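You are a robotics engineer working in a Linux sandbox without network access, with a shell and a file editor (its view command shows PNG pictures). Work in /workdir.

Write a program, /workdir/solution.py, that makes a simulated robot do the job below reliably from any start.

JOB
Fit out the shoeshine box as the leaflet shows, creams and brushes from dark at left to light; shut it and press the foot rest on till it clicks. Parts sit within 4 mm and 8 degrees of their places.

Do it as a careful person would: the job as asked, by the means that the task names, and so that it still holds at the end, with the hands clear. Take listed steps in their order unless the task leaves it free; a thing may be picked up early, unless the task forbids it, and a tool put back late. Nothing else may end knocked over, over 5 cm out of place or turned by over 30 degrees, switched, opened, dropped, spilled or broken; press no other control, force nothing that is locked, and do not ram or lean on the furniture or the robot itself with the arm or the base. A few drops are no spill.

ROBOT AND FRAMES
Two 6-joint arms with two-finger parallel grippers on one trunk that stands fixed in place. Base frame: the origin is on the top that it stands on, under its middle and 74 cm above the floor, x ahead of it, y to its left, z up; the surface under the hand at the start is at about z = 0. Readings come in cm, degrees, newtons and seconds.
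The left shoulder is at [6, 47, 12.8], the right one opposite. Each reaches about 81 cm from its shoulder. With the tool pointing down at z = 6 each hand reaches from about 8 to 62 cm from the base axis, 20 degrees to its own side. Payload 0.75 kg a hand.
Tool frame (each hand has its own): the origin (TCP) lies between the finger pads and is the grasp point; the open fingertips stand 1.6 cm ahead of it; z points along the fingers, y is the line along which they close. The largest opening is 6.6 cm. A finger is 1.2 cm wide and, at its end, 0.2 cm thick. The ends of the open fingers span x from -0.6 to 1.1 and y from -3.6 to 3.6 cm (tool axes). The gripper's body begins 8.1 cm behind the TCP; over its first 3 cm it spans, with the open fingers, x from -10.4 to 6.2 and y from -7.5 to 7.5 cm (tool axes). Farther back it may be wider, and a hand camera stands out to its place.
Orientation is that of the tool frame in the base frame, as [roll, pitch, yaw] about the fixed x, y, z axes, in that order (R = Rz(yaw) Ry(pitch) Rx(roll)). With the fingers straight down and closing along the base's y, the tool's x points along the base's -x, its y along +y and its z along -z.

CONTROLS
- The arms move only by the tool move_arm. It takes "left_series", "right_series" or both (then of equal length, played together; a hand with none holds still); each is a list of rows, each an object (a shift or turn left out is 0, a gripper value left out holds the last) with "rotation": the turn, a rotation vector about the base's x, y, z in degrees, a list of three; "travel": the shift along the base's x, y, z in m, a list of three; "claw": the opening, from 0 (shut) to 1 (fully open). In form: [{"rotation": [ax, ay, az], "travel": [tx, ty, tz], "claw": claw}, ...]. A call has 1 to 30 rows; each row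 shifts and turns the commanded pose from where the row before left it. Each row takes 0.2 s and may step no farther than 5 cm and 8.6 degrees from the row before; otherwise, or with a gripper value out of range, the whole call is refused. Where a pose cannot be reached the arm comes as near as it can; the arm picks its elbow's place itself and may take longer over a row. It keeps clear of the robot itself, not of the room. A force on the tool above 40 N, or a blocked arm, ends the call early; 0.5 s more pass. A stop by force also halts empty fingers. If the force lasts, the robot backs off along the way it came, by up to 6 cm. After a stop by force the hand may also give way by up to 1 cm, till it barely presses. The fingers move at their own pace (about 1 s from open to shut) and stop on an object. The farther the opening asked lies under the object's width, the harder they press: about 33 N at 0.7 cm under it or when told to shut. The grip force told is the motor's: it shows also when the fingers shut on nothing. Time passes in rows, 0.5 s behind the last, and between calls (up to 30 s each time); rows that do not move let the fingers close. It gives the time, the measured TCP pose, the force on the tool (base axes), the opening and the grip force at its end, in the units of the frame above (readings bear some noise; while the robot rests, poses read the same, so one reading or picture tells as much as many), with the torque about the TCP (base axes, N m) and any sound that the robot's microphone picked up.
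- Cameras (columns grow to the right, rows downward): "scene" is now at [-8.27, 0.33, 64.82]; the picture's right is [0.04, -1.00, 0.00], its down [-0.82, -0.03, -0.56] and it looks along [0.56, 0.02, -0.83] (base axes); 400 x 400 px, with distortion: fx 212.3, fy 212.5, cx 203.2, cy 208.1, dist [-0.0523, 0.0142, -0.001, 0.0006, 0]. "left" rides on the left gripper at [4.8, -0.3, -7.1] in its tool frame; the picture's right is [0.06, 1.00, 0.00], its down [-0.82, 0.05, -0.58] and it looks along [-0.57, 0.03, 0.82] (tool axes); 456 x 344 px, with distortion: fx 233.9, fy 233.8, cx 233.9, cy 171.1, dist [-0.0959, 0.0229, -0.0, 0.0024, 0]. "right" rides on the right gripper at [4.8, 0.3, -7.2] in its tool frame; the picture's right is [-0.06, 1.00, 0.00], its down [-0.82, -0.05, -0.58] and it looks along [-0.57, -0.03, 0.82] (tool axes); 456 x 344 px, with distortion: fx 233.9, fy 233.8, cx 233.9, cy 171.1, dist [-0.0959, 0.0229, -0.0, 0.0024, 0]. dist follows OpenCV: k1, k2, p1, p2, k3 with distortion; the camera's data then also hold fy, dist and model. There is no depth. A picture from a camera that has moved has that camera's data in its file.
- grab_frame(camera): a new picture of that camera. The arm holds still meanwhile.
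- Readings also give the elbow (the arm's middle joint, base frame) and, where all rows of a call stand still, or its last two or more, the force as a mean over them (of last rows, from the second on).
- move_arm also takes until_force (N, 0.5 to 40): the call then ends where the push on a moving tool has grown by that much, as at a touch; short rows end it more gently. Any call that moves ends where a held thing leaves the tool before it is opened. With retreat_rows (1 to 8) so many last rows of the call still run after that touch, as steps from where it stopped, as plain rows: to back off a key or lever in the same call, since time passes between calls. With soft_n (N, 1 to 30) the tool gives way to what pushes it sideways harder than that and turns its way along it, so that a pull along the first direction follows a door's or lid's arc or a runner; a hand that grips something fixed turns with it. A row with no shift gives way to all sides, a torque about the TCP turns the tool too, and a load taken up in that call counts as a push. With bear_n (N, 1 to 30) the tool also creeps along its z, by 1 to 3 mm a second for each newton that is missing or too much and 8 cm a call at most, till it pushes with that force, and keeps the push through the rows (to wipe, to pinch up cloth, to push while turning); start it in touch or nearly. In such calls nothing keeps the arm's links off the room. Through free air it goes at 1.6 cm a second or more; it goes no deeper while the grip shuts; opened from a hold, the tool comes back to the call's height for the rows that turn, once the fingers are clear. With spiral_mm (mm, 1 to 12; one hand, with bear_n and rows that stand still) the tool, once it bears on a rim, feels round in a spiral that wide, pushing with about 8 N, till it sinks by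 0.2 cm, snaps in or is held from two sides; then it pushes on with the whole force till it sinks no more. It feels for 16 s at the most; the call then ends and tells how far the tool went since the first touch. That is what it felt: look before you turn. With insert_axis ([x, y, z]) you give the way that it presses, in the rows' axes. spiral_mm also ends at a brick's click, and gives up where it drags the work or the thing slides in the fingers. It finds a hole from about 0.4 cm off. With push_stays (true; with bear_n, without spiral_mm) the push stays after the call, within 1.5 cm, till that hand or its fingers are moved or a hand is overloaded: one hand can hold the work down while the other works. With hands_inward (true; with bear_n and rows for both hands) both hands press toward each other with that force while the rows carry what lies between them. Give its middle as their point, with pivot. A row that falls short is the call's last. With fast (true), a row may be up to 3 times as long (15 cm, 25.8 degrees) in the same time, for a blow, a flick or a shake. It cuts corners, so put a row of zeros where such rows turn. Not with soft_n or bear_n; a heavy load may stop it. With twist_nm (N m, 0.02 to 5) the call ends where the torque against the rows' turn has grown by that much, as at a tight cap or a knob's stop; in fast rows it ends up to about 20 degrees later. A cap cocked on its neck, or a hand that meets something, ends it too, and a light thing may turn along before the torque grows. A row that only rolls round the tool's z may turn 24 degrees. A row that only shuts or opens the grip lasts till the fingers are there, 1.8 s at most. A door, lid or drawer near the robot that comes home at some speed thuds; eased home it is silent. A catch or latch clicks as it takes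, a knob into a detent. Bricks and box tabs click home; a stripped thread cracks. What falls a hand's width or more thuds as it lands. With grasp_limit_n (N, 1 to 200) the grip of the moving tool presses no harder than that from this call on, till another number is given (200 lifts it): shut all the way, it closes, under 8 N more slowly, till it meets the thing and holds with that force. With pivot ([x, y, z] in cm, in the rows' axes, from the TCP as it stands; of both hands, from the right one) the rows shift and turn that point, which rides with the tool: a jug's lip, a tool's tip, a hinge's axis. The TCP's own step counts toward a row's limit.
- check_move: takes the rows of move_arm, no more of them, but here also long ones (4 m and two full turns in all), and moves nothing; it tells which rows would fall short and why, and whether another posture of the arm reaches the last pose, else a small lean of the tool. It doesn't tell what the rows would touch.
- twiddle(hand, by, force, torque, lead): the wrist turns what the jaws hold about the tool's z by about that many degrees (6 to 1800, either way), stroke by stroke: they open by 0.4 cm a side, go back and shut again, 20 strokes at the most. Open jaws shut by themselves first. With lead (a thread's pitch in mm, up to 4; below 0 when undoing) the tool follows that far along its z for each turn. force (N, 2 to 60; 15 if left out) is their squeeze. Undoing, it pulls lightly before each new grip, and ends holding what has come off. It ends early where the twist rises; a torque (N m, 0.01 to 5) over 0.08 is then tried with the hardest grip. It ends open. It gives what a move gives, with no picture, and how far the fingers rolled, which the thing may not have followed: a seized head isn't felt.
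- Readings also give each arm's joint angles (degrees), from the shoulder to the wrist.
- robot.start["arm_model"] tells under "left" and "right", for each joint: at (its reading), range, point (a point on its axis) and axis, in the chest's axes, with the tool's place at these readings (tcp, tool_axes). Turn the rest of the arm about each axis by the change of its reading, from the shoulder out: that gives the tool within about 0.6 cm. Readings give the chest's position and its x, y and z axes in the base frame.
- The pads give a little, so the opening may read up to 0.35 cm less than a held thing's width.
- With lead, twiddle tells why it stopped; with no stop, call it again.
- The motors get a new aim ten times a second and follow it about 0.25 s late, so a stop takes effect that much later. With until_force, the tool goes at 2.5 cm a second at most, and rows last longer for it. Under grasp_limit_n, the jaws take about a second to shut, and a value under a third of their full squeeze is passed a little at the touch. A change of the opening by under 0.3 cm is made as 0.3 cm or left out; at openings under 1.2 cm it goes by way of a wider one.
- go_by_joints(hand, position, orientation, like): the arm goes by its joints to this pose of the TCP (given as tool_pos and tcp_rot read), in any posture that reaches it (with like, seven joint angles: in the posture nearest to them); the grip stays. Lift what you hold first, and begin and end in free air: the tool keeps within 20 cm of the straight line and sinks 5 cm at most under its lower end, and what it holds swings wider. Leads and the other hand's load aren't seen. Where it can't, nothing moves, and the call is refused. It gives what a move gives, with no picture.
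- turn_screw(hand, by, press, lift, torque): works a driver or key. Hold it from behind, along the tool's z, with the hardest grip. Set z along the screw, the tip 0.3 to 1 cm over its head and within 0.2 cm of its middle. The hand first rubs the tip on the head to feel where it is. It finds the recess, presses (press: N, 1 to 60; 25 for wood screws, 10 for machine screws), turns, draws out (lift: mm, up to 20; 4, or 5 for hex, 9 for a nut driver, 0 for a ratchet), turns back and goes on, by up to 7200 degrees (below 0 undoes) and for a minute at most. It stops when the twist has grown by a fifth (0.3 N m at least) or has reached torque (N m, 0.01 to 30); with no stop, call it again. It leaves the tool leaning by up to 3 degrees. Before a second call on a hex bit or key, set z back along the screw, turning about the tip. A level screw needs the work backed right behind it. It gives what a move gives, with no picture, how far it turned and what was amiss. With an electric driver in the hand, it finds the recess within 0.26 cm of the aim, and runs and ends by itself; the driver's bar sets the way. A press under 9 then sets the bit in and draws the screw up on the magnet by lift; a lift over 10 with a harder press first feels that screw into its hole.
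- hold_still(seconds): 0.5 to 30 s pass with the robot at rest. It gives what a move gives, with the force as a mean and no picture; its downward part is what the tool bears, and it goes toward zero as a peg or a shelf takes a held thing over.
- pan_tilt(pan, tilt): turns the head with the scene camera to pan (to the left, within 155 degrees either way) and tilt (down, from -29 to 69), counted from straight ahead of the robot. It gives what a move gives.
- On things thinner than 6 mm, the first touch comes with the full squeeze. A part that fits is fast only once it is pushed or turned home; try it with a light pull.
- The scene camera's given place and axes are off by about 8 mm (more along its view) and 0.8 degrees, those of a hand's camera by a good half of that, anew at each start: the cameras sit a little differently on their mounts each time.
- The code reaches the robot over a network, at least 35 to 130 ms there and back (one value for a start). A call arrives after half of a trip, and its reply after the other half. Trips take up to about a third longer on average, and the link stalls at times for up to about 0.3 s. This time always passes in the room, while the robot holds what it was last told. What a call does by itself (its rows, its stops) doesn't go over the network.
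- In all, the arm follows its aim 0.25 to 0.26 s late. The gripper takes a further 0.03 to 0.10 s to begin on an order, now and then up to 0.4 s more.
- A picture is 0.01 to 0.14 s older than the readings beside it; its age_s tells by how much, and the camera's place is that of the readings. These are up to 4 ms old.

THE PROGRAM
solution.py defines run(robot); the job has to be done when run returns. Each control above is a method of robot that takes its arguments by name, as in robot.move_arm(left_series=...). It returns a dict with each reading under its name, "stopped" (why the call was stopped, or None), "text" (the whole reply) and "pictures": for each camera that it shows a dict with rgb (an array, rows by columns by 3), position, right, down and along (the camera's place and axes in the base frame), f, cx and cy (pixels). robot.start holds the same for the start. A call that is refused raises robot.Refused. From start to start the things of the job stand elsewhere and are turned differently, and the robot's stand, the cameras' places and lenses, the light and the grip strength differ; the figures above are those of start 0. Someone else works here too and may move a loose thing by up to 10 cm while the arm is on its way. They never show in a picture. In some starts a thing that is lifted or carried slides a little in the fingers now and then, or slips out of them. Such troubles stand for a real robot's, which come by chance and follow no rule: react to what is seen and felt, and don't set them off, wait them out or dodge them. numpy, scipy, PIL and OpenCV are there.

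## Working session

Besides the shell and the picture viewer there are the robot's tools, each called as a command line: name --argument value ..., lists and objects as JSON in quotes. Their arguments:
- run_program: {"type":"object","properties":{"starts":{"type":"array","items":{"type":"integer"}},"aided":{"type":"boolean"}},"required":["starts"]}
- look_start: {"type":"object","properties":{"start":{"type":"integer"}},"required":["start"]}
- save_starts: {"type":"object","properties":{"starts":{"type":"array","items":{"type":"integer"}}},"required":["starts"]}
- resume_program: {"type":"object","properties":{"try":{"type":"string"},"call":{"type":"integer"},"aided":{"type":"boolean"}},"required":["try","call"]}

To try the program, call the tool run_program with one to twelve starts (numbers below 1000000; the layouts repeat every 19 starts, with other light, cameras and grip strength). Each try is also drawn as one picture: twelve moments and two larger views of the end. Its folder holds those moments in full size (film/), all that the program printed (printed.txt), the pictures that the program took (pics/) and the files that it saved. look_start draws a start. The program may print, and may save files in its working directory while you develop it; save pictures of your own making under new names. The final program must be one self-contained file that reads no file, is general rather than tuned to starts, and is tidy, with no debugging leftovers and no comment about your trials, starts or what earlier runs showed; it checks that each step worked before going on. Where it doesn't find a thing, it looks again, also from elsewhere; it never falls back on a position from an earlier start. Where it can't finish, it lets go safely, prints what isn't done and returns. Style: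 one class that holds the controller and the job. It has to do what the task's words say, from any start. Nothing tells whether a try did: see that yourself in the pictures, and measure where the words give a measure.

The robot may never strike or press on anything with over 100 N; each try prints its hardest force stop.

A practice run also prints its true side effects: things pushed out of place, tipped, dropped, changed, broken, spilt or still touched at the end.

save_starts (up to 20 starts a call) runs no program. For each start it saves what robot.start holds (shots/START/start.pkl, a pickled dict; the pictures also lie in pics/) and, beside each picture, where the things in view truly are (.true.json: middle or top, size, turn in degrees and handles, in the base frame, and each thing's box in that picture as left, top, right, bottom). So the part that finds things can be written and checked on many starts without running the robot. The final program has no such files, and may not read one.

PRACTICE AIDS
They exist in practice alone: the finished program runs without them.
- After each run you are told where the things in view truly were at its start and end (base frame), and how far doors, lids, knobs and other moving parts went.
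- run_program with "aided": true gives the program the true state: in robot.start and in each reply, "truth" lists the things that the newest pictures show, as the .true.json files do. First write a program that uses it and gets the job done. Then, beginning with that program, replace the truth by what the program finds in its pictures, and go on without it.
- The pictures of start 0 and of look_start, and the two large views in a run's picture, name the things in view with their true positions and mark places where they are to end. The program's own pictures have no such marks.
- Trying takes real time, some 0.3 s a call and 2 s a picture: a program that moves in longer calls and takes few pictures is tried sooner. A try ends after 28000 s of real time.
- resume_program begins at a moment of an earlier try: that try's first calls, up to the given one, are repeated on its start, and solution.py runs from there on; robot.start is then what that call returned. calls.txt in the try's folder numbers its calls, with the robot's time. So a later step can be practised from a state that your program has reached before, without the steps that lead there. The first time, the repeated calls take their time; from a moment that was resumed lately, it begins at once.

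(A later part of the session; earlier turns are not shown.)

```bash
cd /workdir && cat src/c_vision.py
```

```text
# ------------------------------------------------------------------ vision

# Log colours are handled as brightness and two opponent hues.
OPPONENT = np.array([(1 / 3, 1 / 3, 1 / 3), (0.9, 0, -0.9), (-0.6, 1.2, -0.6)], np.float32).T
DARK_OFFSET = 14
NEAR = 19  # pixels to a cm from which on a thing counts as near
GLOSS = 1.0  # how much brighter a black face may look where it mirrors a light
# For each colour: the mean of these three, their spread, and how the first hue changes
# with the brightness. The last row is for UNKNOWN.
COLOURS = np.array([
    (4.71, -0.26, 0.02, 0.25, 0.06, 0.025, -0.02),
    (5.13, 0.38, 0.11, 0.31, 0.11, 0.04, -0.35),
    (4.34, 0.66, -0.02, 0.47, 0.16, 0.04, -0.28),
    (4.70, 0.50, 0.12, 0.52, 0.10, 0.035, -0.28),
    (4.00, 0.09, 0.01, 0.52, 0.09, 0.03, -0.03),
    (4.70, 0.66, -0.05, 0.39, 0.14, 0.07, -0.55),
    (5.40, 0.02, 0.02, 0.22, 0.06, 0.025, -0.22),
    (5.33, 0.12, 0.05, 0.20, 0.06, 0.025, -0.43),
    (3.80, 0.06, 0.01, 0.46, 0.08, 0.025, -0.05),
    (4.19, 1.20, -0.60, 0.30, 0.20, 0.12, -0.15),
    (4.60, 0.79, 0.13, 0.35, 0.10, 0.04, -0.20),
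    (4.10, 1.20, 0.40, 0.50, 0.30, 0.22, -0.04),
    (5.04, 0.10, 0.03, 0.40, 0.08, 0.03, -0.15),
    (3.67, 0.11, 0.03, 0.60, 0.10, 0.03, -0.02),
    (4.70, 0.25, 0.04, 0.70, 0.40, 0.12, 0.00)], np.float32)


def camera(picture):
    rgb = picture["rgb"].astype(np.float32) + DARK_OFFSET
    grey = rgb.mean(2)
    smooth = (cv2.GaussianBlur(grey, (0, 0), 0.5)[..., None]
              + cv2.GaussianBlur(rgb - grey[..., None], (0, 0), 0.9))
    axes = Rotation.from_matrix(np.c_[picture["right"], picture["down"], picture["along"]])
    return SimpleNamespace(
        image=np.maximum(smooth, 5), size=np.array(grey.shape[::-1]), tint=np.zeros(3),
        focal=np.array([picture["f"], picture.get("fy", picture["f"])]),
        middle=np.array([picture["cx"], picture["cy"]]),
        lens=np.array(picture.get("dist", np.zeros(5)), float),
        given=pose(axes.as_matrix(), picture["position"]))


def halved(cam):
    """The picture at half its resolution, for things so near that the models are too coarse."""
    image = cv2.resize(cam.image, None, fx=0.5, fy=0.5, interpolation=cv2.INTER_AREA)
    return SimpleNamespace(image=image, size=cam.size // 2, focal=cam.focal / 2, middle=cam.middle / 2 - 0.25,
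                           lens=cam.lens)


def distort(cam, m):
    k1, k2, p1, p2, k3 = cam.lens
    x, y = m[..., 0], m[..., 1]
    r2 = np.minimum(x * x + y * y, 4)
    radial = 1 + r2 * (k1 + r2 * (k2 + r2 * k3))
    return np.stack([x * radial + 2 * p1 * x * y + p2 * (r2 + 2 * x * x),
                     y * radial + 2 * p2 * x * y + p1 * (r2 + 2 * y * y)], -1)


def project(cam, points):
    return distort(cam, points[..., :2] / np.maximum(points[..., 2:], 0.5)) * cam.focal + cam.middle


def rays(cam, pixels):
    m = wanted = (pixels - cam.middle) / cam.focal
    for _ in range(5):
        m = m + wanted - distort(cam, m)
    return unit(np.c_[m, np.ones(len(m))])


def in_picture(cam, points, margin=3):
    pixels = project(cam, points)
    return (points[..., 2] > 2) & ((pixels > margin) & (pixels < cam.size - 1 - margin)).all(-1)


def cast(items, directions):
    """Distance, colour and normal where rays first meet a list of (shape, pose)."""
    depth = np.full(len(directions), 1e3)
    colour, normal = np.full(len(directions), UNKNOWN), np.zeros((len(directions), 3))
    for body, T in items:
        eye, R = inv(T)[:3, 3], T[:3, :3]
        among = rays_near(directions, apply(T, body.centre)[0], norm(body.half))
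        local = directions[among] @ R
        for part in body.seen if len(among) else ():
            near = rays_near(local, part.centre - eye, part.radius)
            if not len(near):
                continue
            rate = local[near] @ part.planes[:, :3].T + 1e-12
            t = -(part.planes[:, :3] @ eye + part.planes[:, 3]) / rate
            entries = np.where(rate < 0, t, -1e9)
            first, index = entries.max(1), among[near]
            hit = (first > 0) & (first < np.where(rate > 0, t, 1e9).min(1)) & (first < depth[index])
            index = index[hit]
            depth[index], colour[index] = first[hit], part.colour
            normal[index] = part.planes[entries[hit].argmax(1), :3] @ R.T
    return depth, colour, normal


def rays_near(directions, centre, radius):
    along = directions @ centre
    return np.nonzero((centre @ centre - along ** 2 < radius ** 2) & (along > -radius))[0]


def trace(cam, body, T, others):
    """The edges of a body that should show: points, pixels, normals, colours, Jacobian."""
    point, direction, face_a, face_b = np.swapaxes(body.samples, 0, 1)
    to_eye = inv(T)[:3, 3] - point
    a, b = (face_a * to_eye).sum(1), (face_b * to_eye).sum(1)
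    crease = (a > 0) & (b > 0) & ((face_a * face_b).sum(1) < 0.6)
    keep = ((a * b < 0) | crease) & in_picture(cam, apply(T, point))
    point, direction = point[keep], direction[keep]
    seen = apply(T, point)
    pixel = project(cam, seen)
    rates = np.stack([project(cam, apply(T, point + 0.01 * e)) - pixel for e in np.eye(3)], -1) * 100
    tangent = np.einsum("nij,nj->ni", rates, direction)
    normal = unit(tangent)[:, ::-1] * (-1, 1)
    sides = rays(cam, np.r_[pixel - 0.3 * normal, pixel + 0.3 * normal])
    depth, colour, facing = (v.reshape(2, len(pixel), *v.shape[1:])
                             for v in cast([(body, T), *others], sides))
    shows = ((colour[0] != colour[1]) | ((facing[0] * facing[1]).sum(1) < 0.8)
             | (np.abs(depth[0] - depth[1]) > 0.6))
    keep = (shows & (np.abs(depth.min(0) - norm(seen)) < 0.15 + 0.005 * norm(seen))
            & (norm(tangent) > 0.25 * cam.focal[0] / norm(seen)))
    if body.seen[0].colour != ROBOT:
        colour[(colour == ROBOT) & (depth > norm(seen) + 3)] = UNKNOWN
        keep &= (colour != ROBOT).all(0)
    slope = np.einsum("nij,ni->nj", rates, normal)
    return SimpleNamespace(pixel=pixel[keep], normal=normal[keep], colour=colour[:, keep],
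                           length=norm(tangent[keep]),
                           jacobian=np.c_[slope, np.radians(np.cross(point, slope))][keep])


def contrasts(cam, edges, reach):
    """How strongly the expected change of colour shows at offsets across each edge."""
    offsets = np.arange(-reach - 1, reach + 1.01, 0.5)
    profile = 0
    for aside in (-1.2, 0, 1.2):
        start = edges.pixel + aside * edges.normal[:, ::-1] * (1, -1)
        p = (start[:, None] + offsets[:, None] * edges.normal[:, None]).astype(np.float32)
        profile += cv2.remap(cam.image, p[..., 0], p[..., 1], cv2.INTER_LINEAR,
                             borderMode=cv2.BORDER_REPLICATE) / 3
    profile = (np.log(profile) if reach > 5 else profile / profile.mean(1, keepdims=True)) @ OPPONENT
    change = 0.5 * (profile[:, 4:] - profile[:, :-4]) + profile[:, 3:-1] - profile[:, 1:-3]
    a, b = edges.colour
    expected, size = COLOURS[b, :3] - COLOURS[a, :3], norm(change)
    known = (a != UNKNOWN) & (b != UNKNOWN) & (norm(expected) > 0.3)
    shining = expected + np.outer(1 * (b == BLACK) - (a == BLACK), (GLOSS, 0, 0))
    match = np.einsum("nok,snk->sno", change, unit(np.array([expected, shining]))).max(0)
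    contrast = np.where(known[:, None], 0.8 * np.maximum(match, 0) + 0.2 * size * (match > -0.3 * size), size)
    return offsets[2:-2], contrast, np.where(known, 1.0, 0.6) * np.minimum(edges.length * 0.1, 1)


def saturate(contrast):
    return contrast ** 2 / (contrast ** 2 + 0.04)


def search(J, offsets, contrast, weight, rounds=5, tries=1200):
    """Cross-entropy search for the best fit, with a unit Gaussian prior."""
    gain = saturate(contrast)
    gain = ((gain - 0.7 * gain.mean(1, keepdims=True)) * weight[:, None]).astype(np.float32)
    random, mean, spread = np.random.default_rng(0), np.zeros(6), np.eye(6)
    for _ in range(rounds):
        u = np.r_[[mean], random.multivariate_normal(mean, spread, tries)]
        blur = max(1.0, 0.5 * np.sqrt(((J @ spread) * J).sum(1).mean()))
        index = np.clip(np.round((u @ J.T - offsets[0]) * 2).astype(int), 0, len(offsets) - 1)
        score = cv2.GaussianBlur(gain, (0, 0), blur, sigmaY=0.01)[np.arange(len(J)), index].sum(1)
        best = u[np.argsort(0.15 * (u ** 2).sum(1) - 100 * score / (weight.sum() + 10))[:tries // 25]]
        mean, spread = best.mean(0), 1.3 * np.cov(best.T) + 1e-6 * np.eye(6)
    return mean


def refine(J, offsets, contrast, weight, u, widths):
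    """Robust least squares onto the nearest contrast peaks; gives the data's information."""
    a, b, c = contrast[:, :-2], contrast[:, 1:-1], contrast[:, 2:]
    is_peak = (b > a) & (b >= c)
    order = np.argsort(-b * is_peak, 1)[:, :5]
    place = offsets[1:-1] + 0.25 * (a - c) / np.minimum(a - 2 * b + c, -1e-6) * is_peak
    place, height = (np.take_along_axis(v, order, 1) for v in (place, saturate(b * is_peak)))
    step = np.zeros(6)
    for width in widths:
        share = height * np.exp(-0.5 * ((place - (J @ step)[:, None]) / width) ** 2)
        share *= (weight / (3 * width ** 2) / (share.sum(1) + 0.15))[:, None]
        information = (J.T * share.sum(1)) @ J
        step = np.linalg.solve(information + np.eye(6), J.T @ (share * place).sum(1) - u)
    found = (height * np.exp(-0.5 * (place - (J @ step)[:, None]) ** 2)).max(1)
    return u + step, information, found


def align(cam, body, T, covariance, others):
    """Fit a body, expected at pose T in the camera's frame, to the picture's edges.

    The result's small motion is root @ u, where u has a unit Gaussian prior."""
    values, vectors = np.linalg.eigh(covariance)
    root, u = vectors * np.sqrt(np.maximum(values, 1e-10)), np.zeros(6)
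    edges = trace(cam, body, T, others)
    if len(edges.pixel) < 12:
        return None
    if np.median(edges.length) > NEAR and body.seen[0].colour != ROBOT:
        return align(halved(cam), body, T, covariance, others)
    J = edges.jacobian @ root
    doubt = np.percentile(norm(J), 80)
    if doubt > 1.5:
        u = search(J, *contrasts(cam, edges, int(min(3 * doubt + 4, 40))))
    for reach, widths in ((6, (2.2, 2.2, 1.6, 1.6, 1.2)), (4, (1.5, 1.2, 1, 0.8, 0.8, 0.8)))[int(doubt < 0.7):]:
        if u.any():
            edges = trace(cam, body, T @ motion(root @ u), others)
        if len(edges.pixel) < 12:
            return None
        offsets, contrast, weight = contrasts(cam, edges, reach)
        u, information, edges.found = refine(edges.jacobian @ root, offsets, contrast, weight, u, widths)
    return SimpleNamespace(root=root, u=u, information=information, pose=T @ motion(root @ u),
                           quality=edges.found @ weight / weight.sum(), amount=weight.sum(), edges=edges)
```

```bash
cd /workdir && cat src/d_find.py
```

```text
# ---------------------------------------------------------- finding things

def grid(low, high, step):
    return np.stack(np.meshgrid(*(np.arange(a, b, step) for a, b in zip(low, high))), -1).reshape(-1, 2)


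def misfit(cam, pixels, colour):
    """How the colours at some pixels differ from the expected ones, and the usual spread of that."""
    column, row = np.round(pixels).astype(int).T
    error = np.log(cam.image[row, column]) @ OPPONENT - COLOURS[colour, :3]
    error[:, 1] -= COLOURS[colour, 6] * error[:, 0]
    return error - cam.tint, COLOURS[colour, 3:6]


def likelihood(cam, pixels, colour):
    """Log density of the colours at some pixels, with a floor for whatever is not modelled."""
    error, usual = misfit(cam, pixels, colour)
    return np.log(np.exp(-0.5 * ((error / usual) ** 2).sum(-1)) / usual.prod(-1) + 12)


def balance(cam, items):
    """Estimate the picture's exposure and colour cast from the things that are known."""
    pixels = grid((4, 4), cam.size - 4, 8)
    colour = cast(items, rays(cam, pixels))[1]
    known = (colour != UNKNOWN) & (colour != ROBOT)
    for slack in (3, 2, 1.5, 1):
        error, usual = misfit(cam, pixels[known], colour[known])
        weight = np.exp(-0.5 * ((error / usual / slack) ** 2).sum(1))[:, None] / usual ** 2
        prior = 30 / np.array([0.25, 0.07, 0.02]) ** 2
        cam.tint = cam.tint + ((weight * error).sum(0) - prior * cam.tint) / (weight.sum(0) + prior)


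def evidence(cam, body, T, others):
    """Compare the picture with and without a body.

    Gives the mean gain in log likelihood, the number of pixels, and the share of it that shows."""
    points = apply(T, body.corners)
    pixels = np.clip(project(cam, points), 0, cam.size - 1)
    low, high = pixels.min(0), pixels.max(0)
    step = max(1, round(np.sqrt(np.prod(high - low) / 1200)))
    pixels = grid(np.ceil(low), high, step)
    directions = rays(cam, pixels)
    depth, colour, _ = cast([(body, T)], directions)
    pixels, directions, depth, colour = (v[colour != UNKNOWN] for v in (pixels, directions, depth, colour))
    behind, other, _ = cast(others, directions)
    shows = depth < behind + 0.05
    gain = likelihood(cam, pixels[shows], colour[shows]) - likelihood(cam, pixels[shows], other[shows])
    inside = in_picture(cam, apply(T, body.samples[::3, 0]), 0).mean()
    return SimpleNamespace(gain=gain.sum() / (len(gain) + 1), pixels=len(gain) * step ** 2,
                           share=inside * len(gain) / (len(shows) + 1))


def surprises(cam, items):
    """For every second pixel: how much better each colour explains it than the known things do."""
    pixels = grid((0, 0), cam.size, 2)
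    directions = rays(cam, pixels)
    depth, colour, _ = cast(items, directions)
    gains = np.array([likelihood(cam, pixels, each) for each in range(ROBOT)]) - likelihood(cam, pixels, colour)
    return SimpleNamespace(directions=directions, depth=depth, gains=gains * (colour != ROBOT), colour=colour)


def skin(body, random, count=500):
    """Evenly spread points on a body's surface, with their normals and colours."""
    triangles, normals = (np.vstack([getattr(s, key) for s in body.solids]) for key in ("triangles", "normals"))
    colours = np.concatenate([[s.colour] * len(s.normals) for s in body.solids])
    areas = norm(np.cross(triangles[:, 1] - triangles[:, 0], triangles[:, 2] - triangles[:, 0]))
    k = random.choice(len(areas), count, p=areas / areas.sum())
    points = np.einsum("nk,nkj->nj", random.dirichlet((1, 1, 1), count), triangles[k])
    bare = np.min([distance(s, points + 0.05 * normals[k]) for s in body.solids], 0) > 0
    return SimpleNamespace(points=points[bare], normals=normals[k][bare], colours=colours[k][bare])


def colour_scores(cam, surprise, surface, poses, count):
    """How much of the picture a body would explain at each of many poses in the camera's frame."""
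    points = apply(poses, surface.points[:count])
    ranges = norm(points)
    facing = -(surface.normals[:count] @ np.swapaxes(poses[:, :3, :3], 1, 2) * points).sum(-1) / ranges
    cells = np.round(project(cam, points) / 2).astype(int)
    size = (cam.size + 1) // 2
    inside = ((cells >= 0) & (cells < size)).all(-1) & (points[..., 2] > 2)
    cells = (cells[..., 1] * size[0] + cells[..., 0]) * inside
    shows = inside & (ranges < surprise.depth[cells] + 0.8) & (facing > 0)
    return (surprise.gains[surface.colours[:count], cells] * shows * facing / ranges ** 2).mean(1)


def candidates(cam, view, surprise, body, rests, ground, count=3):
    """The likeliest poses of a body that lies in one of some attitudes, turned about z, on the ground."""
    random, W, eye = np.random.default_rng(0), inv(view), view[:3, 3]
    surface, size = skin(body, random), norm(body.half)
    directions = surprise.directions @ view[:3, :3].T
    floors = ground(eye + surprise.depth[:, None] * directions, 6)
    weights = np.maximum(surprise.gains - 1, 0)[surface.colours[:30]].mean(0) * np.isfinite(floors) + 1e-12
    seeds = random.choice(len(weights), 5000, p=weights / weights.sum())
    poses = pose(turn(2, random.uniform(0, 360, len(seeds)))) @ random.choice(rests, len(seeds))
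    anchors = apply(poses, random.choice(surface.points, (len(seeds), 1)))[:, 0]
    reach = (anchors[:, 2] + np.maximum(floors[seeds], 0) - eye[2]) / np.minimum(directions[seeds, 2], -0.05)
    poses = shifted(poses, (eye + reach[:, None] * directions[seeds] - anchors) * (1, 1, 0))
    for stride, samples, kept in ((0.16, 60, 40), (0.09, 100, 24), (0.05, 150, 12), (0.025, 250, 6), (0, 400, count)):
        centres = apply(poses, body.centre[None])[:, 0]
        floors = ground(centres, 0)
        laid = shifted(poses, np.maximum(floors, 0)[:, None] * Z)
        costs = np.where(np.isfinite(floors), -colour_scores(cam, surprise, surface, W @ laid, samples), np.inf)
        marks = np.c_[centres, 0.3 * np.abs(poses[:, :3, :3] @ body.half)]
        best = spaced(marks, np.where(costs < 0, costs, np.inf), kept, 0.3 * size)
        if not stride or not len(best):
            return laid[best]
        steps = random.normal(size=(30, len(best), 3)) * stride * (np.arange(30) > 0)[:, None, None]
        poses = slid(body, poses[best], steps * (size, size, 80)).reshape(-1, 4, 4)


@lru_cache(maxsize=None)
def rests_of(kind):
    """The poses in which a part can lie on the plane z = 0; half of them are upright."""
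    body = SHAPES[kind]
    planes = np.unique(np.round(ConvexHull(body.corners).equations, 3) + 0.0, axis=0)
    gaps = planes[:, :3] @ body.centre + planes[:, 3]
    feet = body.centre - gaps[:, None] * planes[:, :3]
    outside = (feet @ planes[:, :3].T + planes[:, 3] + 0.01 > 0).sum(1) > 1
    rests = [pose(Rotation.align_vectors(-Z, plane[:3])[0].as_matrix(), -plane[3] * Z) for plane in planes[~outside]]
    return np.array(rests + [at()] * len(rests))


def slid(body, T, steps):
    """Poses of a body after shifts along x and y and turns about the vertical through its middle."""
    centre = apply(T, body.centre[None])[..., 0, :]
    return shifted(pose(turn(2, steps[..., 2])) @ shifted(T, -centre), centre + steps * (1, 1, 0))


def apart(body, first, second):
    """How far two poses of a body differ, leaving aside turns in which it looks the same."""
    return norm(apply(first, body.corners)[:, None] - apply(second, body.corners)).min(1).max()


def polish(view, surprise, body, T):
    """Slide a body to where its outline covers most of what is unexplained."""
    W, size = inv(view), norm(body.half)
    cells = rays_near(surprise.directions, apply(W @ T, body.centre)[0], 1.3 * size)
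    cells = np.random.default_rng(0).permutation(cells)[:5000]

    def covered(place):
        depth, colour, _ = cast([(body, W @ place)], surprise.directions[cells])
        return surprise.gains[colour, cells] @ ((colour != UNKNOWN) & (depth < surprise.depth[cells] + 0.5))

    best, stride = covered(T), 0.1
    for _ in range(20):
        trials = slid(body, T, np.r_[np.eye(3), -np.eye(3)] * stride * (size, size, 60))
        scores = [covered(trial) for trial in trials]
        if max(scores) > best:
            best, T = max(scores), trials[np.argmax(scores)]
        elif stride < 0.03:
            break
        else:
            stride /= 2
    return T


def spaced(marks, costs, count, gap):
    """The indices of some cheap choices whose marks lie apart."""
    costs, chosen = costs.copy(), []
    while len(chosen) < count and np.isfinite(costs.min()):
        chosen.append(costs.argmin())
        costs[norm(marks - marks[chosen[-1]]) < gap] = np.inf
    return np.array(chosen, int)


def lying(body, T, doubt):
    """The covariance of a body's pose from its doubt along and about the base's axes."""
    return spread(doubt, inv(T) @ at(*apply(T, body.centre)[0]))


def judge(cam, view, body, rest, others):
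    """Fit a body near a pose in the base frame, and rate the fit by its edges and its colours."""
    slack = 0.3 + 0.03 * norm(body.half)
    fit = align(cam, body, inv(view) @ rest, lying(body, rest, (slack, slack, 0.3, 1.2, 1.2, 4)), others)
    if fit:
        fit.rest, fit.seen = rest, evidence(cam, body, fit.pose, others)
        fit.score = fit.quality ** 2 * np.clip(fit.seen.gain + 0.5, 0, 4) * np.sqrt(fit.seen.pixels)
    return fit


def find(cam, view, surprise, body, rests, ground, others):
    """The best fit of a body that rests somewhere in a picture, tried both ways round."""
    fits, size = [], norm(body.half)
    for rank, T in enumerate(candidates(cam, view, surprise, body, rests, ground)):
        for turned in slid(body, T, np.outer((0, 180), Z)):
            rest = polish(view, surprise, body, turned) if size > 20 or not rank else turned
            fits.append(judge(cam, view, body, rest, others))
    return max(filter(None, fits), key=lambda fit: fit.score, default=None)


def convincing(fit, kind, strictness=1.0):
    least = 0.33 if kind == "leaflet" else 0.3 + 0.1 * strictness
    return (bool(fit) and fit.quality > least and fit.seen.gain > 0.3 and fit.seen.share > 0.55
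            and fit.score > 20 * strictness)
```

```bash
cd /workdir && cat src/e_plan.py
```

```text
# ---------------------------------------------------------------- planning

def handling(turns, pinches, gate=0.0, entries=((0, 0),), drops=(0.1,), tilts=((0, 0),)):
    """How a kind of part is handled.

    turns: in how many ways, about its z, it looks the same.
    pinches: the places where it can be held.
    gate: the height over its seat at which it enters a groove or hole.
    entries: ways to pass the box's rim with room to spare, as a shift away from the wall and a turn.
    drops, tilts: the heights and the tilts (axis, degrees) at which it may be let go."""
    releases = [(pose(turn(axis, tilt), (0, 0, drop + 2 * np.radians(abs(tilt)))),
                 drop * (0.3 if gate else 1) + 0.04 * abs(tilt))
                for drop in drops for axis, tilt in tilts]
    return SimpleNamespace(turns=pose(turn(2, np.arange(turns) * 360 / turns)), pinches=pinches,
                           gate=gate, entries=entries, releases=releases)


def pinch(axis, width, ys, zs, cost=0.0, xs=(0,), depth=0.0):
    """Points where the fingers close along a part's axis, their tips reaching this much deeper than usual."""
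    return SimpleNamespace(axis=axis, width=width, points=spots(xs, ys, zs), cost=cost, depth=depth)


FALLEN = 3.0  # the cost of a pinch that is meant for a part that has fallen over
JAR = handling(24, [pinch(0, 4.7, [0], [4.3], 0.1), pinch(0, 4.54, [0], [2.4]), pinch(0, 4.54, [0], [0.9], FALLEN)],
               drops=(0.1, 0.5))
BRUSH = handling(2, [pinch(0, 4, (-3.6, -2.4, -1.2, 0, 1.2, 2.4, 3.6), [2.7]), pinch(2, 3.4, (-3, 0, 3), [1.7], FALLEN)],
                 drops=(0.1, 0.5, 0.9), tilts=[(1, tilt) for tilt in (0, -3, 3, -6, 6, -9, 9)])
HANDLING = {
    "long divider": handling(1, [pinch(0, 0.6, (-10.5, -9, -7.5, -6.5, 6.5, 7.5, 9, 10.5), (2, 2.8)),
                                 pinch(2, 4, (-10, -6.5, -2, 2, 6.5, 10), [2], FALLEN)],
                             gate=4.1, entries=((0, -15), (0, 15)), drops=(0.1, 1.5)),
    "short divider": handling(2, [pinch(0, 0.6, (-2.6, -1.3, 0, 1.3, 2.6), (2, 2.8)),
                                  pinch(2, 4, (-2, 0, 2), [2], FALLEN, (-0.55, 0.55))],
                              gate=4.1, entries=((0.7, 0),), drops=(0.1, 1.5)),
    "black cream": JAR, "brown cream": JAR, "white cream": JAR,
    "black brush": BRUSH, "cream brush": BRUSH,
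    "lid": handling(2, [pinch(0, 4, (-1, 0, 1), [2.8])], gate=0.55, drops=(0,)),
    "foot rest": handling(1, [pinch(0, 4, (-2.6, -1.8), [1.1]), pinch(0, 5.1, [2.3], [1.85], 1.2, depth=1),
                              pinch(0, 5.1, [2.3], [1.85], 1.4, depth=0.4), pinch(2, 2.1, (0, 2), [1.05], FALLEN)],
                          gate=1.05, drops=(0.3,)),
    "dauber": handling(24, [pinch(0, 2.5, [0], [6.9]), pinch(0, 1.16, [0], [4], 0.5)], gate=2.5, drops=(0.1, 1)),
    "shoe horn": handling(2, [pinch(1, 0.4, [0], (3.5, 5, 6.5, 8, 9.2)), pinch(0, 3, (-0.65, 0.65), [2], FALLEN)],
                          gate=3.5, drops=(0.1, 1.5)),
}
# The leaflet's steps: the part, what it sits on, and its place there.
STEPS = (
    ("long divider", "box", at(0, 0, 0.8)),
    ("short divider", "box", at(-3.9, -4, 0.8, 90)),
    ("short divider", "box", at(-3.9, 4, 0.8, 90)),
    ("short divider", "box", at(3.9, 0, 0.8, 90)),
    ("black cream", "box", at(-3.9, -8.1, 0.8)),
    ("brown cream", "box", at(-3.9, 0, 0.8)),
    ("white cream", "box", at(-3.9, 8.1, 0.8)),
    ("black brush", "box", at(3.9, -6.15, 0.8)),
    ("cream brush", "box", at(3.9, 6.15, 0.8)),
    ("lid", "box", at(0, 0, 6.85)),
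    ("foot rest", "lid", at(0, 0, 4.45)),
    ("dauber", "box", at(-3.2, 14.9, 0.5)),
    ("dauber", "box", at(3.2, 14.9, 0.5)),
    ("shoe horn", "box", at(0, -14.85, 0.5)),
)
LID_STEP = [kind for kind, _, _ in STEPS].index("lid")
LARGE = ("board", "leaflet", "box", "lid")
WANTED = Counter(["board", "leaflet", "box"] + [kind for kind, _, _ in STEPS])

LOWEST = np.array([-170, -60, 27, -168, 12, -168])
HIGHEST = np.array([170, 67, 150, 168, 108, 168])
EASY = np.array([10, 6, 14, 15, 15, 15])  # a joint this far inside its range costs nothing
LEVERS = np.array([1, 1, 0.8, 0.35, 0.35, 0.25])  # cm that the hand moves for a degree
ARM_ROOM, PALM_ROOM = (1.0, 3.0), (0.7, 2.2)  # the least room, and ample room
STANDOFF = 6.0
HANDOVER_COST = 2.5
SKEW_COST = 0.2


def strain(room, least, ample):
    """Nothing with ample room, 1 with the least that is allowed, infinite below that."""
    return np.where(room < least, np.inf, (np.maximum(ample - room, 0) / (ample - least)) ** 2)


def posture_cost(q):
    return strain(np.minimum(q - LOWEST, HIGHEST - q), 0, EASY).sum(-1)


def in_range(q, start):
    """Whether joint angles keep to their ranges, or at least get no worse than at the start."""
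    return ((q > np.minimum(LOWEST - 5, start - 1)) & (q < np.maximum(HIGHEST + 3, start + 1))).all(-1)


def arm_clearance(obstacles, upper, fore):
    return np.minimum(clearance(obstacles, upper, UPPER_BALLS, ARM_ROOM[1]),
                      clearance(obstacles, fore, FORE_BALLS, ARM_ROOM[1]))


def reach_cost(arm, stations, width, obstacles, finger_room):
    """The cost of the worst of some tool poses, for many such sets (the first index is the station's)."""
    q = solve(arm, np.array(stations))
    leaps = np.abs(np.diff(q, axis=0)).max((0, 2), initial=0) > 45
    costs = posture_cost(q) + np.where(leaps, np.inf, 0)
    width = np.broadcast_to(width, q.shape[1])
    for angles, cost in zip(q, costs):
        for check in (
                lambda k: strain(arm_clearance(obstacles, *links(arm, angles[k])[:2]), *ARM_ROOM),
                lambda k: strain(clearance(obstacles, links(arm, angles[k])[2], PALM_BALLS, PALM_ROOM[1]), *PALM_ROOM),
                lambda k: strain(clearance(obstacles, links(arm, angles[k])[2], finger_balls(width[k]),
                                           finger_room[1]), *finger_room)):
            left = np.isfinite(costs).all(0)
            cost[left] += check(left)
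    return costs.max(0)


@lru_cache(maxsize=None)
def grasps(kind):
    """Tool poses in the part's frame that hold it, with their widths and costs."""
    poses, widths, costs, body = [], [], [], SHAPES[kind]
    for hold in HANDLING[kind].pinches:
        facing = np.roll(np.eye(3), hold.axis - 1, 0) @ turn(1, np.arange(0, 360, 10))
        for point in hold.points:
            for flip in (0, 180):
                poses += list(pose(facing @ turn(2, flip), point) @ at(*(hold.depth * Z - PINCH)))
                widths += [hold.width] * len(facing)
                costs += [hold.cost + 0.08 * norm(point - body.centre)] * len(facing)
    poses, widths, costs, itself = np.array(poses), np.array(widths), np.array(costs), [(body, at())]
    keep = ((clearance(itself, poses, finger_balls(widths + 0.7), 1) > 0.25)
            & (clearance(itself, poses, PALM_BALLS, 2) > 1))
    return SimpleNamespace(poses=poses[keep], widths=widths[keep], costs=costs[keep])


@lru_cache(maxsize=None)
def all_grasps(kind):
    """The same for each of the turns in which the part looks alike."""
    table, turns = grasps(kind), HANDLING[kind].turns
    return SimpleNamespace(poses=(turns[:, None] @ table.poses).reshape(-1, 4, 4),
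                           widths=np.tile(table.widths, len(turns)), costs=np.tile(table.costs, len(turns)))


def varied(poses, costs, count, gap=2.5):
    """The indices of some cheap tool poses that differ from each other."""
    return spaced(apply(poses, np.array([PINCH, PINCH, PINCH, (2, 0, -6)])).reshape(-1, 12), costs, count, gap)


def backed(T, length):
    return T @ at(z=-length)


def picking_cost(arm, tools, widths, obstacles, rise):
    """For each tool pose, the least cost of picking there, and the pose, a little askew if need be."""
    best, where = np.full(len(tools), np.inf), tools.copy()
    pinches = apply(tools, PINCH[None])[:, 0]
    for skew in (0, -5, 5, -10, 10, -15, 15):
        T = shifted(at(yaw=skew) @ shifted(tools, -pinches), pinches)
        stations = [T, backed(T, STANDOFF / 2), backed(T, STANDOFF), shifted(T, rise * Z)]
        cost = SKEW_COST * abs(skew) + reach_cost(arm, stations, widths + 0.6, obstacles, (0.15, 0.9))
        better = cost < best
        best[better], where[better] = cost[better], T[better]
    return best, where


def placing_cost(arm, kind, seat, rise, grips, widths, obstacles):
    """For each grip, the least cost of putting the part on its seat, and the pose to let go in."""
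    turns = HANDLING[kind].turns
    best, where = np.full(len(grips), np.inf), np.zeros((len(grips), 4, 4))
    for release, extra in HANDLING[kind].releases:
        tools = ((release @ turns)[:, None] @ grips).reshape(-1, 4, 4)
        stations = [seat @ shifted(tools, height * Z) for height in np.array([0, 0.4, 1]) * (rise - release[2, 3])]
        cost = extra + reach_cost(arm, stations, np.tile(widths + 0.4, len(turns)), obstacles, (0.05, 0.6))
        cost = cost.reshape(len(turns), -1) + (0.3 * np.arange(2)[:, None] if len(turns) == 2 else 0)
        better = cost.min(0) < best
        best[better], where[better] = cost.min(0)[better], (release @ turns)[cost.argmin(0)][better]
    return best, where


def sharing_cost(grip, width, others, widths):
    """The cost of a second hand taking hold beside a first that then draws back."""
    first = [(body, backed(grip, back)) for back in (0, STANDOFF)
             for body in (fingers_shape(round(width + 1, 1)), link_shape(PALM))]
    cost = np.zeros(len(others))
    for back in (0, STANDOFF):
        left = np.isfinite(cost)
        cost[left] += strain(clearance(first, backed(others[left], back), PALM_BALLS, 3.5), 1.5, 3.5)
        left = np.isfinite(cost)
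        cost[left] += strain(clearance(first, backed(others[left], back), finger_balls(widths[left] + 1.2), 1.5), 0.5, 1.5)
    return cost


@lru_cache(maxsize=None)
def sharing_row(kind, k):
    """For each grasp of a kind, the cost of sharing the part with grasp k."""
    table, every = grasps(kind), all_grasps(kind)
    costs = sharing_cost(table.poses[k], table.widths[k], every.poses, every.widths)
    return costs.reshape(-1, len(table.poses)).min(0)


def relay_cost(kind, onward):
    """For each grasp, the cost of handing over to another hand whose grasps cost this much."""
    table = grasps(kind)
    rows = [onward[k] + sharing_row(kind, k) for k in varied(table.poses, onward, 12, 4)]
    return HANDOVER_COST + table.costs + np.min(rows + [np.full(len(onward), np.inf)], 0)


@lru_cache(maxsize=1)
def attitudes():
    return Rotation.random(1500, random_state=0).as_matrix()


def meeting(giver, grip, taker, other, places, obstacles):
    """The least cost of a hand-over at one of some places, and the part's pose there."""
    parts = pose(attitudes()[:, None], places).reshape(-1, 4, 4) @ at(*-(grip[:3, 3] + other[:3, 3]) / 2)
    sides = ((giver, grip), (taker, other))
    ease = 0.02 * parts[:, 2, 3] + 0.002 * angle_between(parts[:, :3, 2], Z)
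    rough = ease + sum(posture_cost(solve(arm, backed(parts @ G, back))) for arm, G in sides for back in (0, STANDOFF))
    few = np.argsort(rough)[:150]
    cost = ease[few] + sum(reach_cost(arm, [parts[few] @ G, backed(parts[few] @ G, STANDOFF)], WIDEST, obstacles, (3, 5))
                           for arm, G in sides)
    return cost.min(), parts[few[cost.argmin()]]


def viewpoints(mount, target, distances, tilts):
    """Tool poses from which the hand's camera has a point in the free part of its picture."""
    toward = turn(2, np.arange(0, 360, 20))[:, None] @ turn(1, 180 - np.array(tilts))
    eyes = pose(toward, target).reshape(-1, 1, 4, 4) @ pose(position=-np.outer(distances, Z))
    return eyes.reshape(-1, 1, 4, 4) @ pose(turn(2, np.arange(0, 360, 20)) @ turn(0, -15)) @ inv(mount)


def resample(points, lengths, shares):
    along = np.r_[0, np.cumsum(lengths + 1e-9)]
    return np.stack([np.interp(shares * along[-1], along, column) for column in points.T], -1)


def best_route(arm, routes, load, obstacles):
    """Of some routes through joint space with the same ends, the roomiest short one."""
    lengths = norm(np.diff(routes, axis=1) * LEVERS)
    count = int(lengths.sum(1).max() / 2.5) + 8
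    q = np.array([resample(route, steps, np.linspace(0, 1, count)) for route, steps in zip(routes, lengths)])
    upper, fore, tool = links(arm, q)
    cost = 0.02 * lengths.sum(1) + np.where(in_range(q, q[0, 0]).all(1), 0, np.inf)
    for room, least, ample in ((arm_clearance(obstacles, upper, fore), 1.2, ARM_ROOM[1]),
                               (clearance(obstacles, tool, PALM_BALLS, 4), 1.5, 4),
                               (clearance(obstacles, tool, load, 4), 1.5, 4)):
        least = min(least, room[0, [0, -1]].min() - 0.2)
        cost += strain(room, least, ample).mean(1) * lengths.sum(1) * 0.5
    return routes[cost.argmin()] if np.isfinite(cost.min()) else None
```

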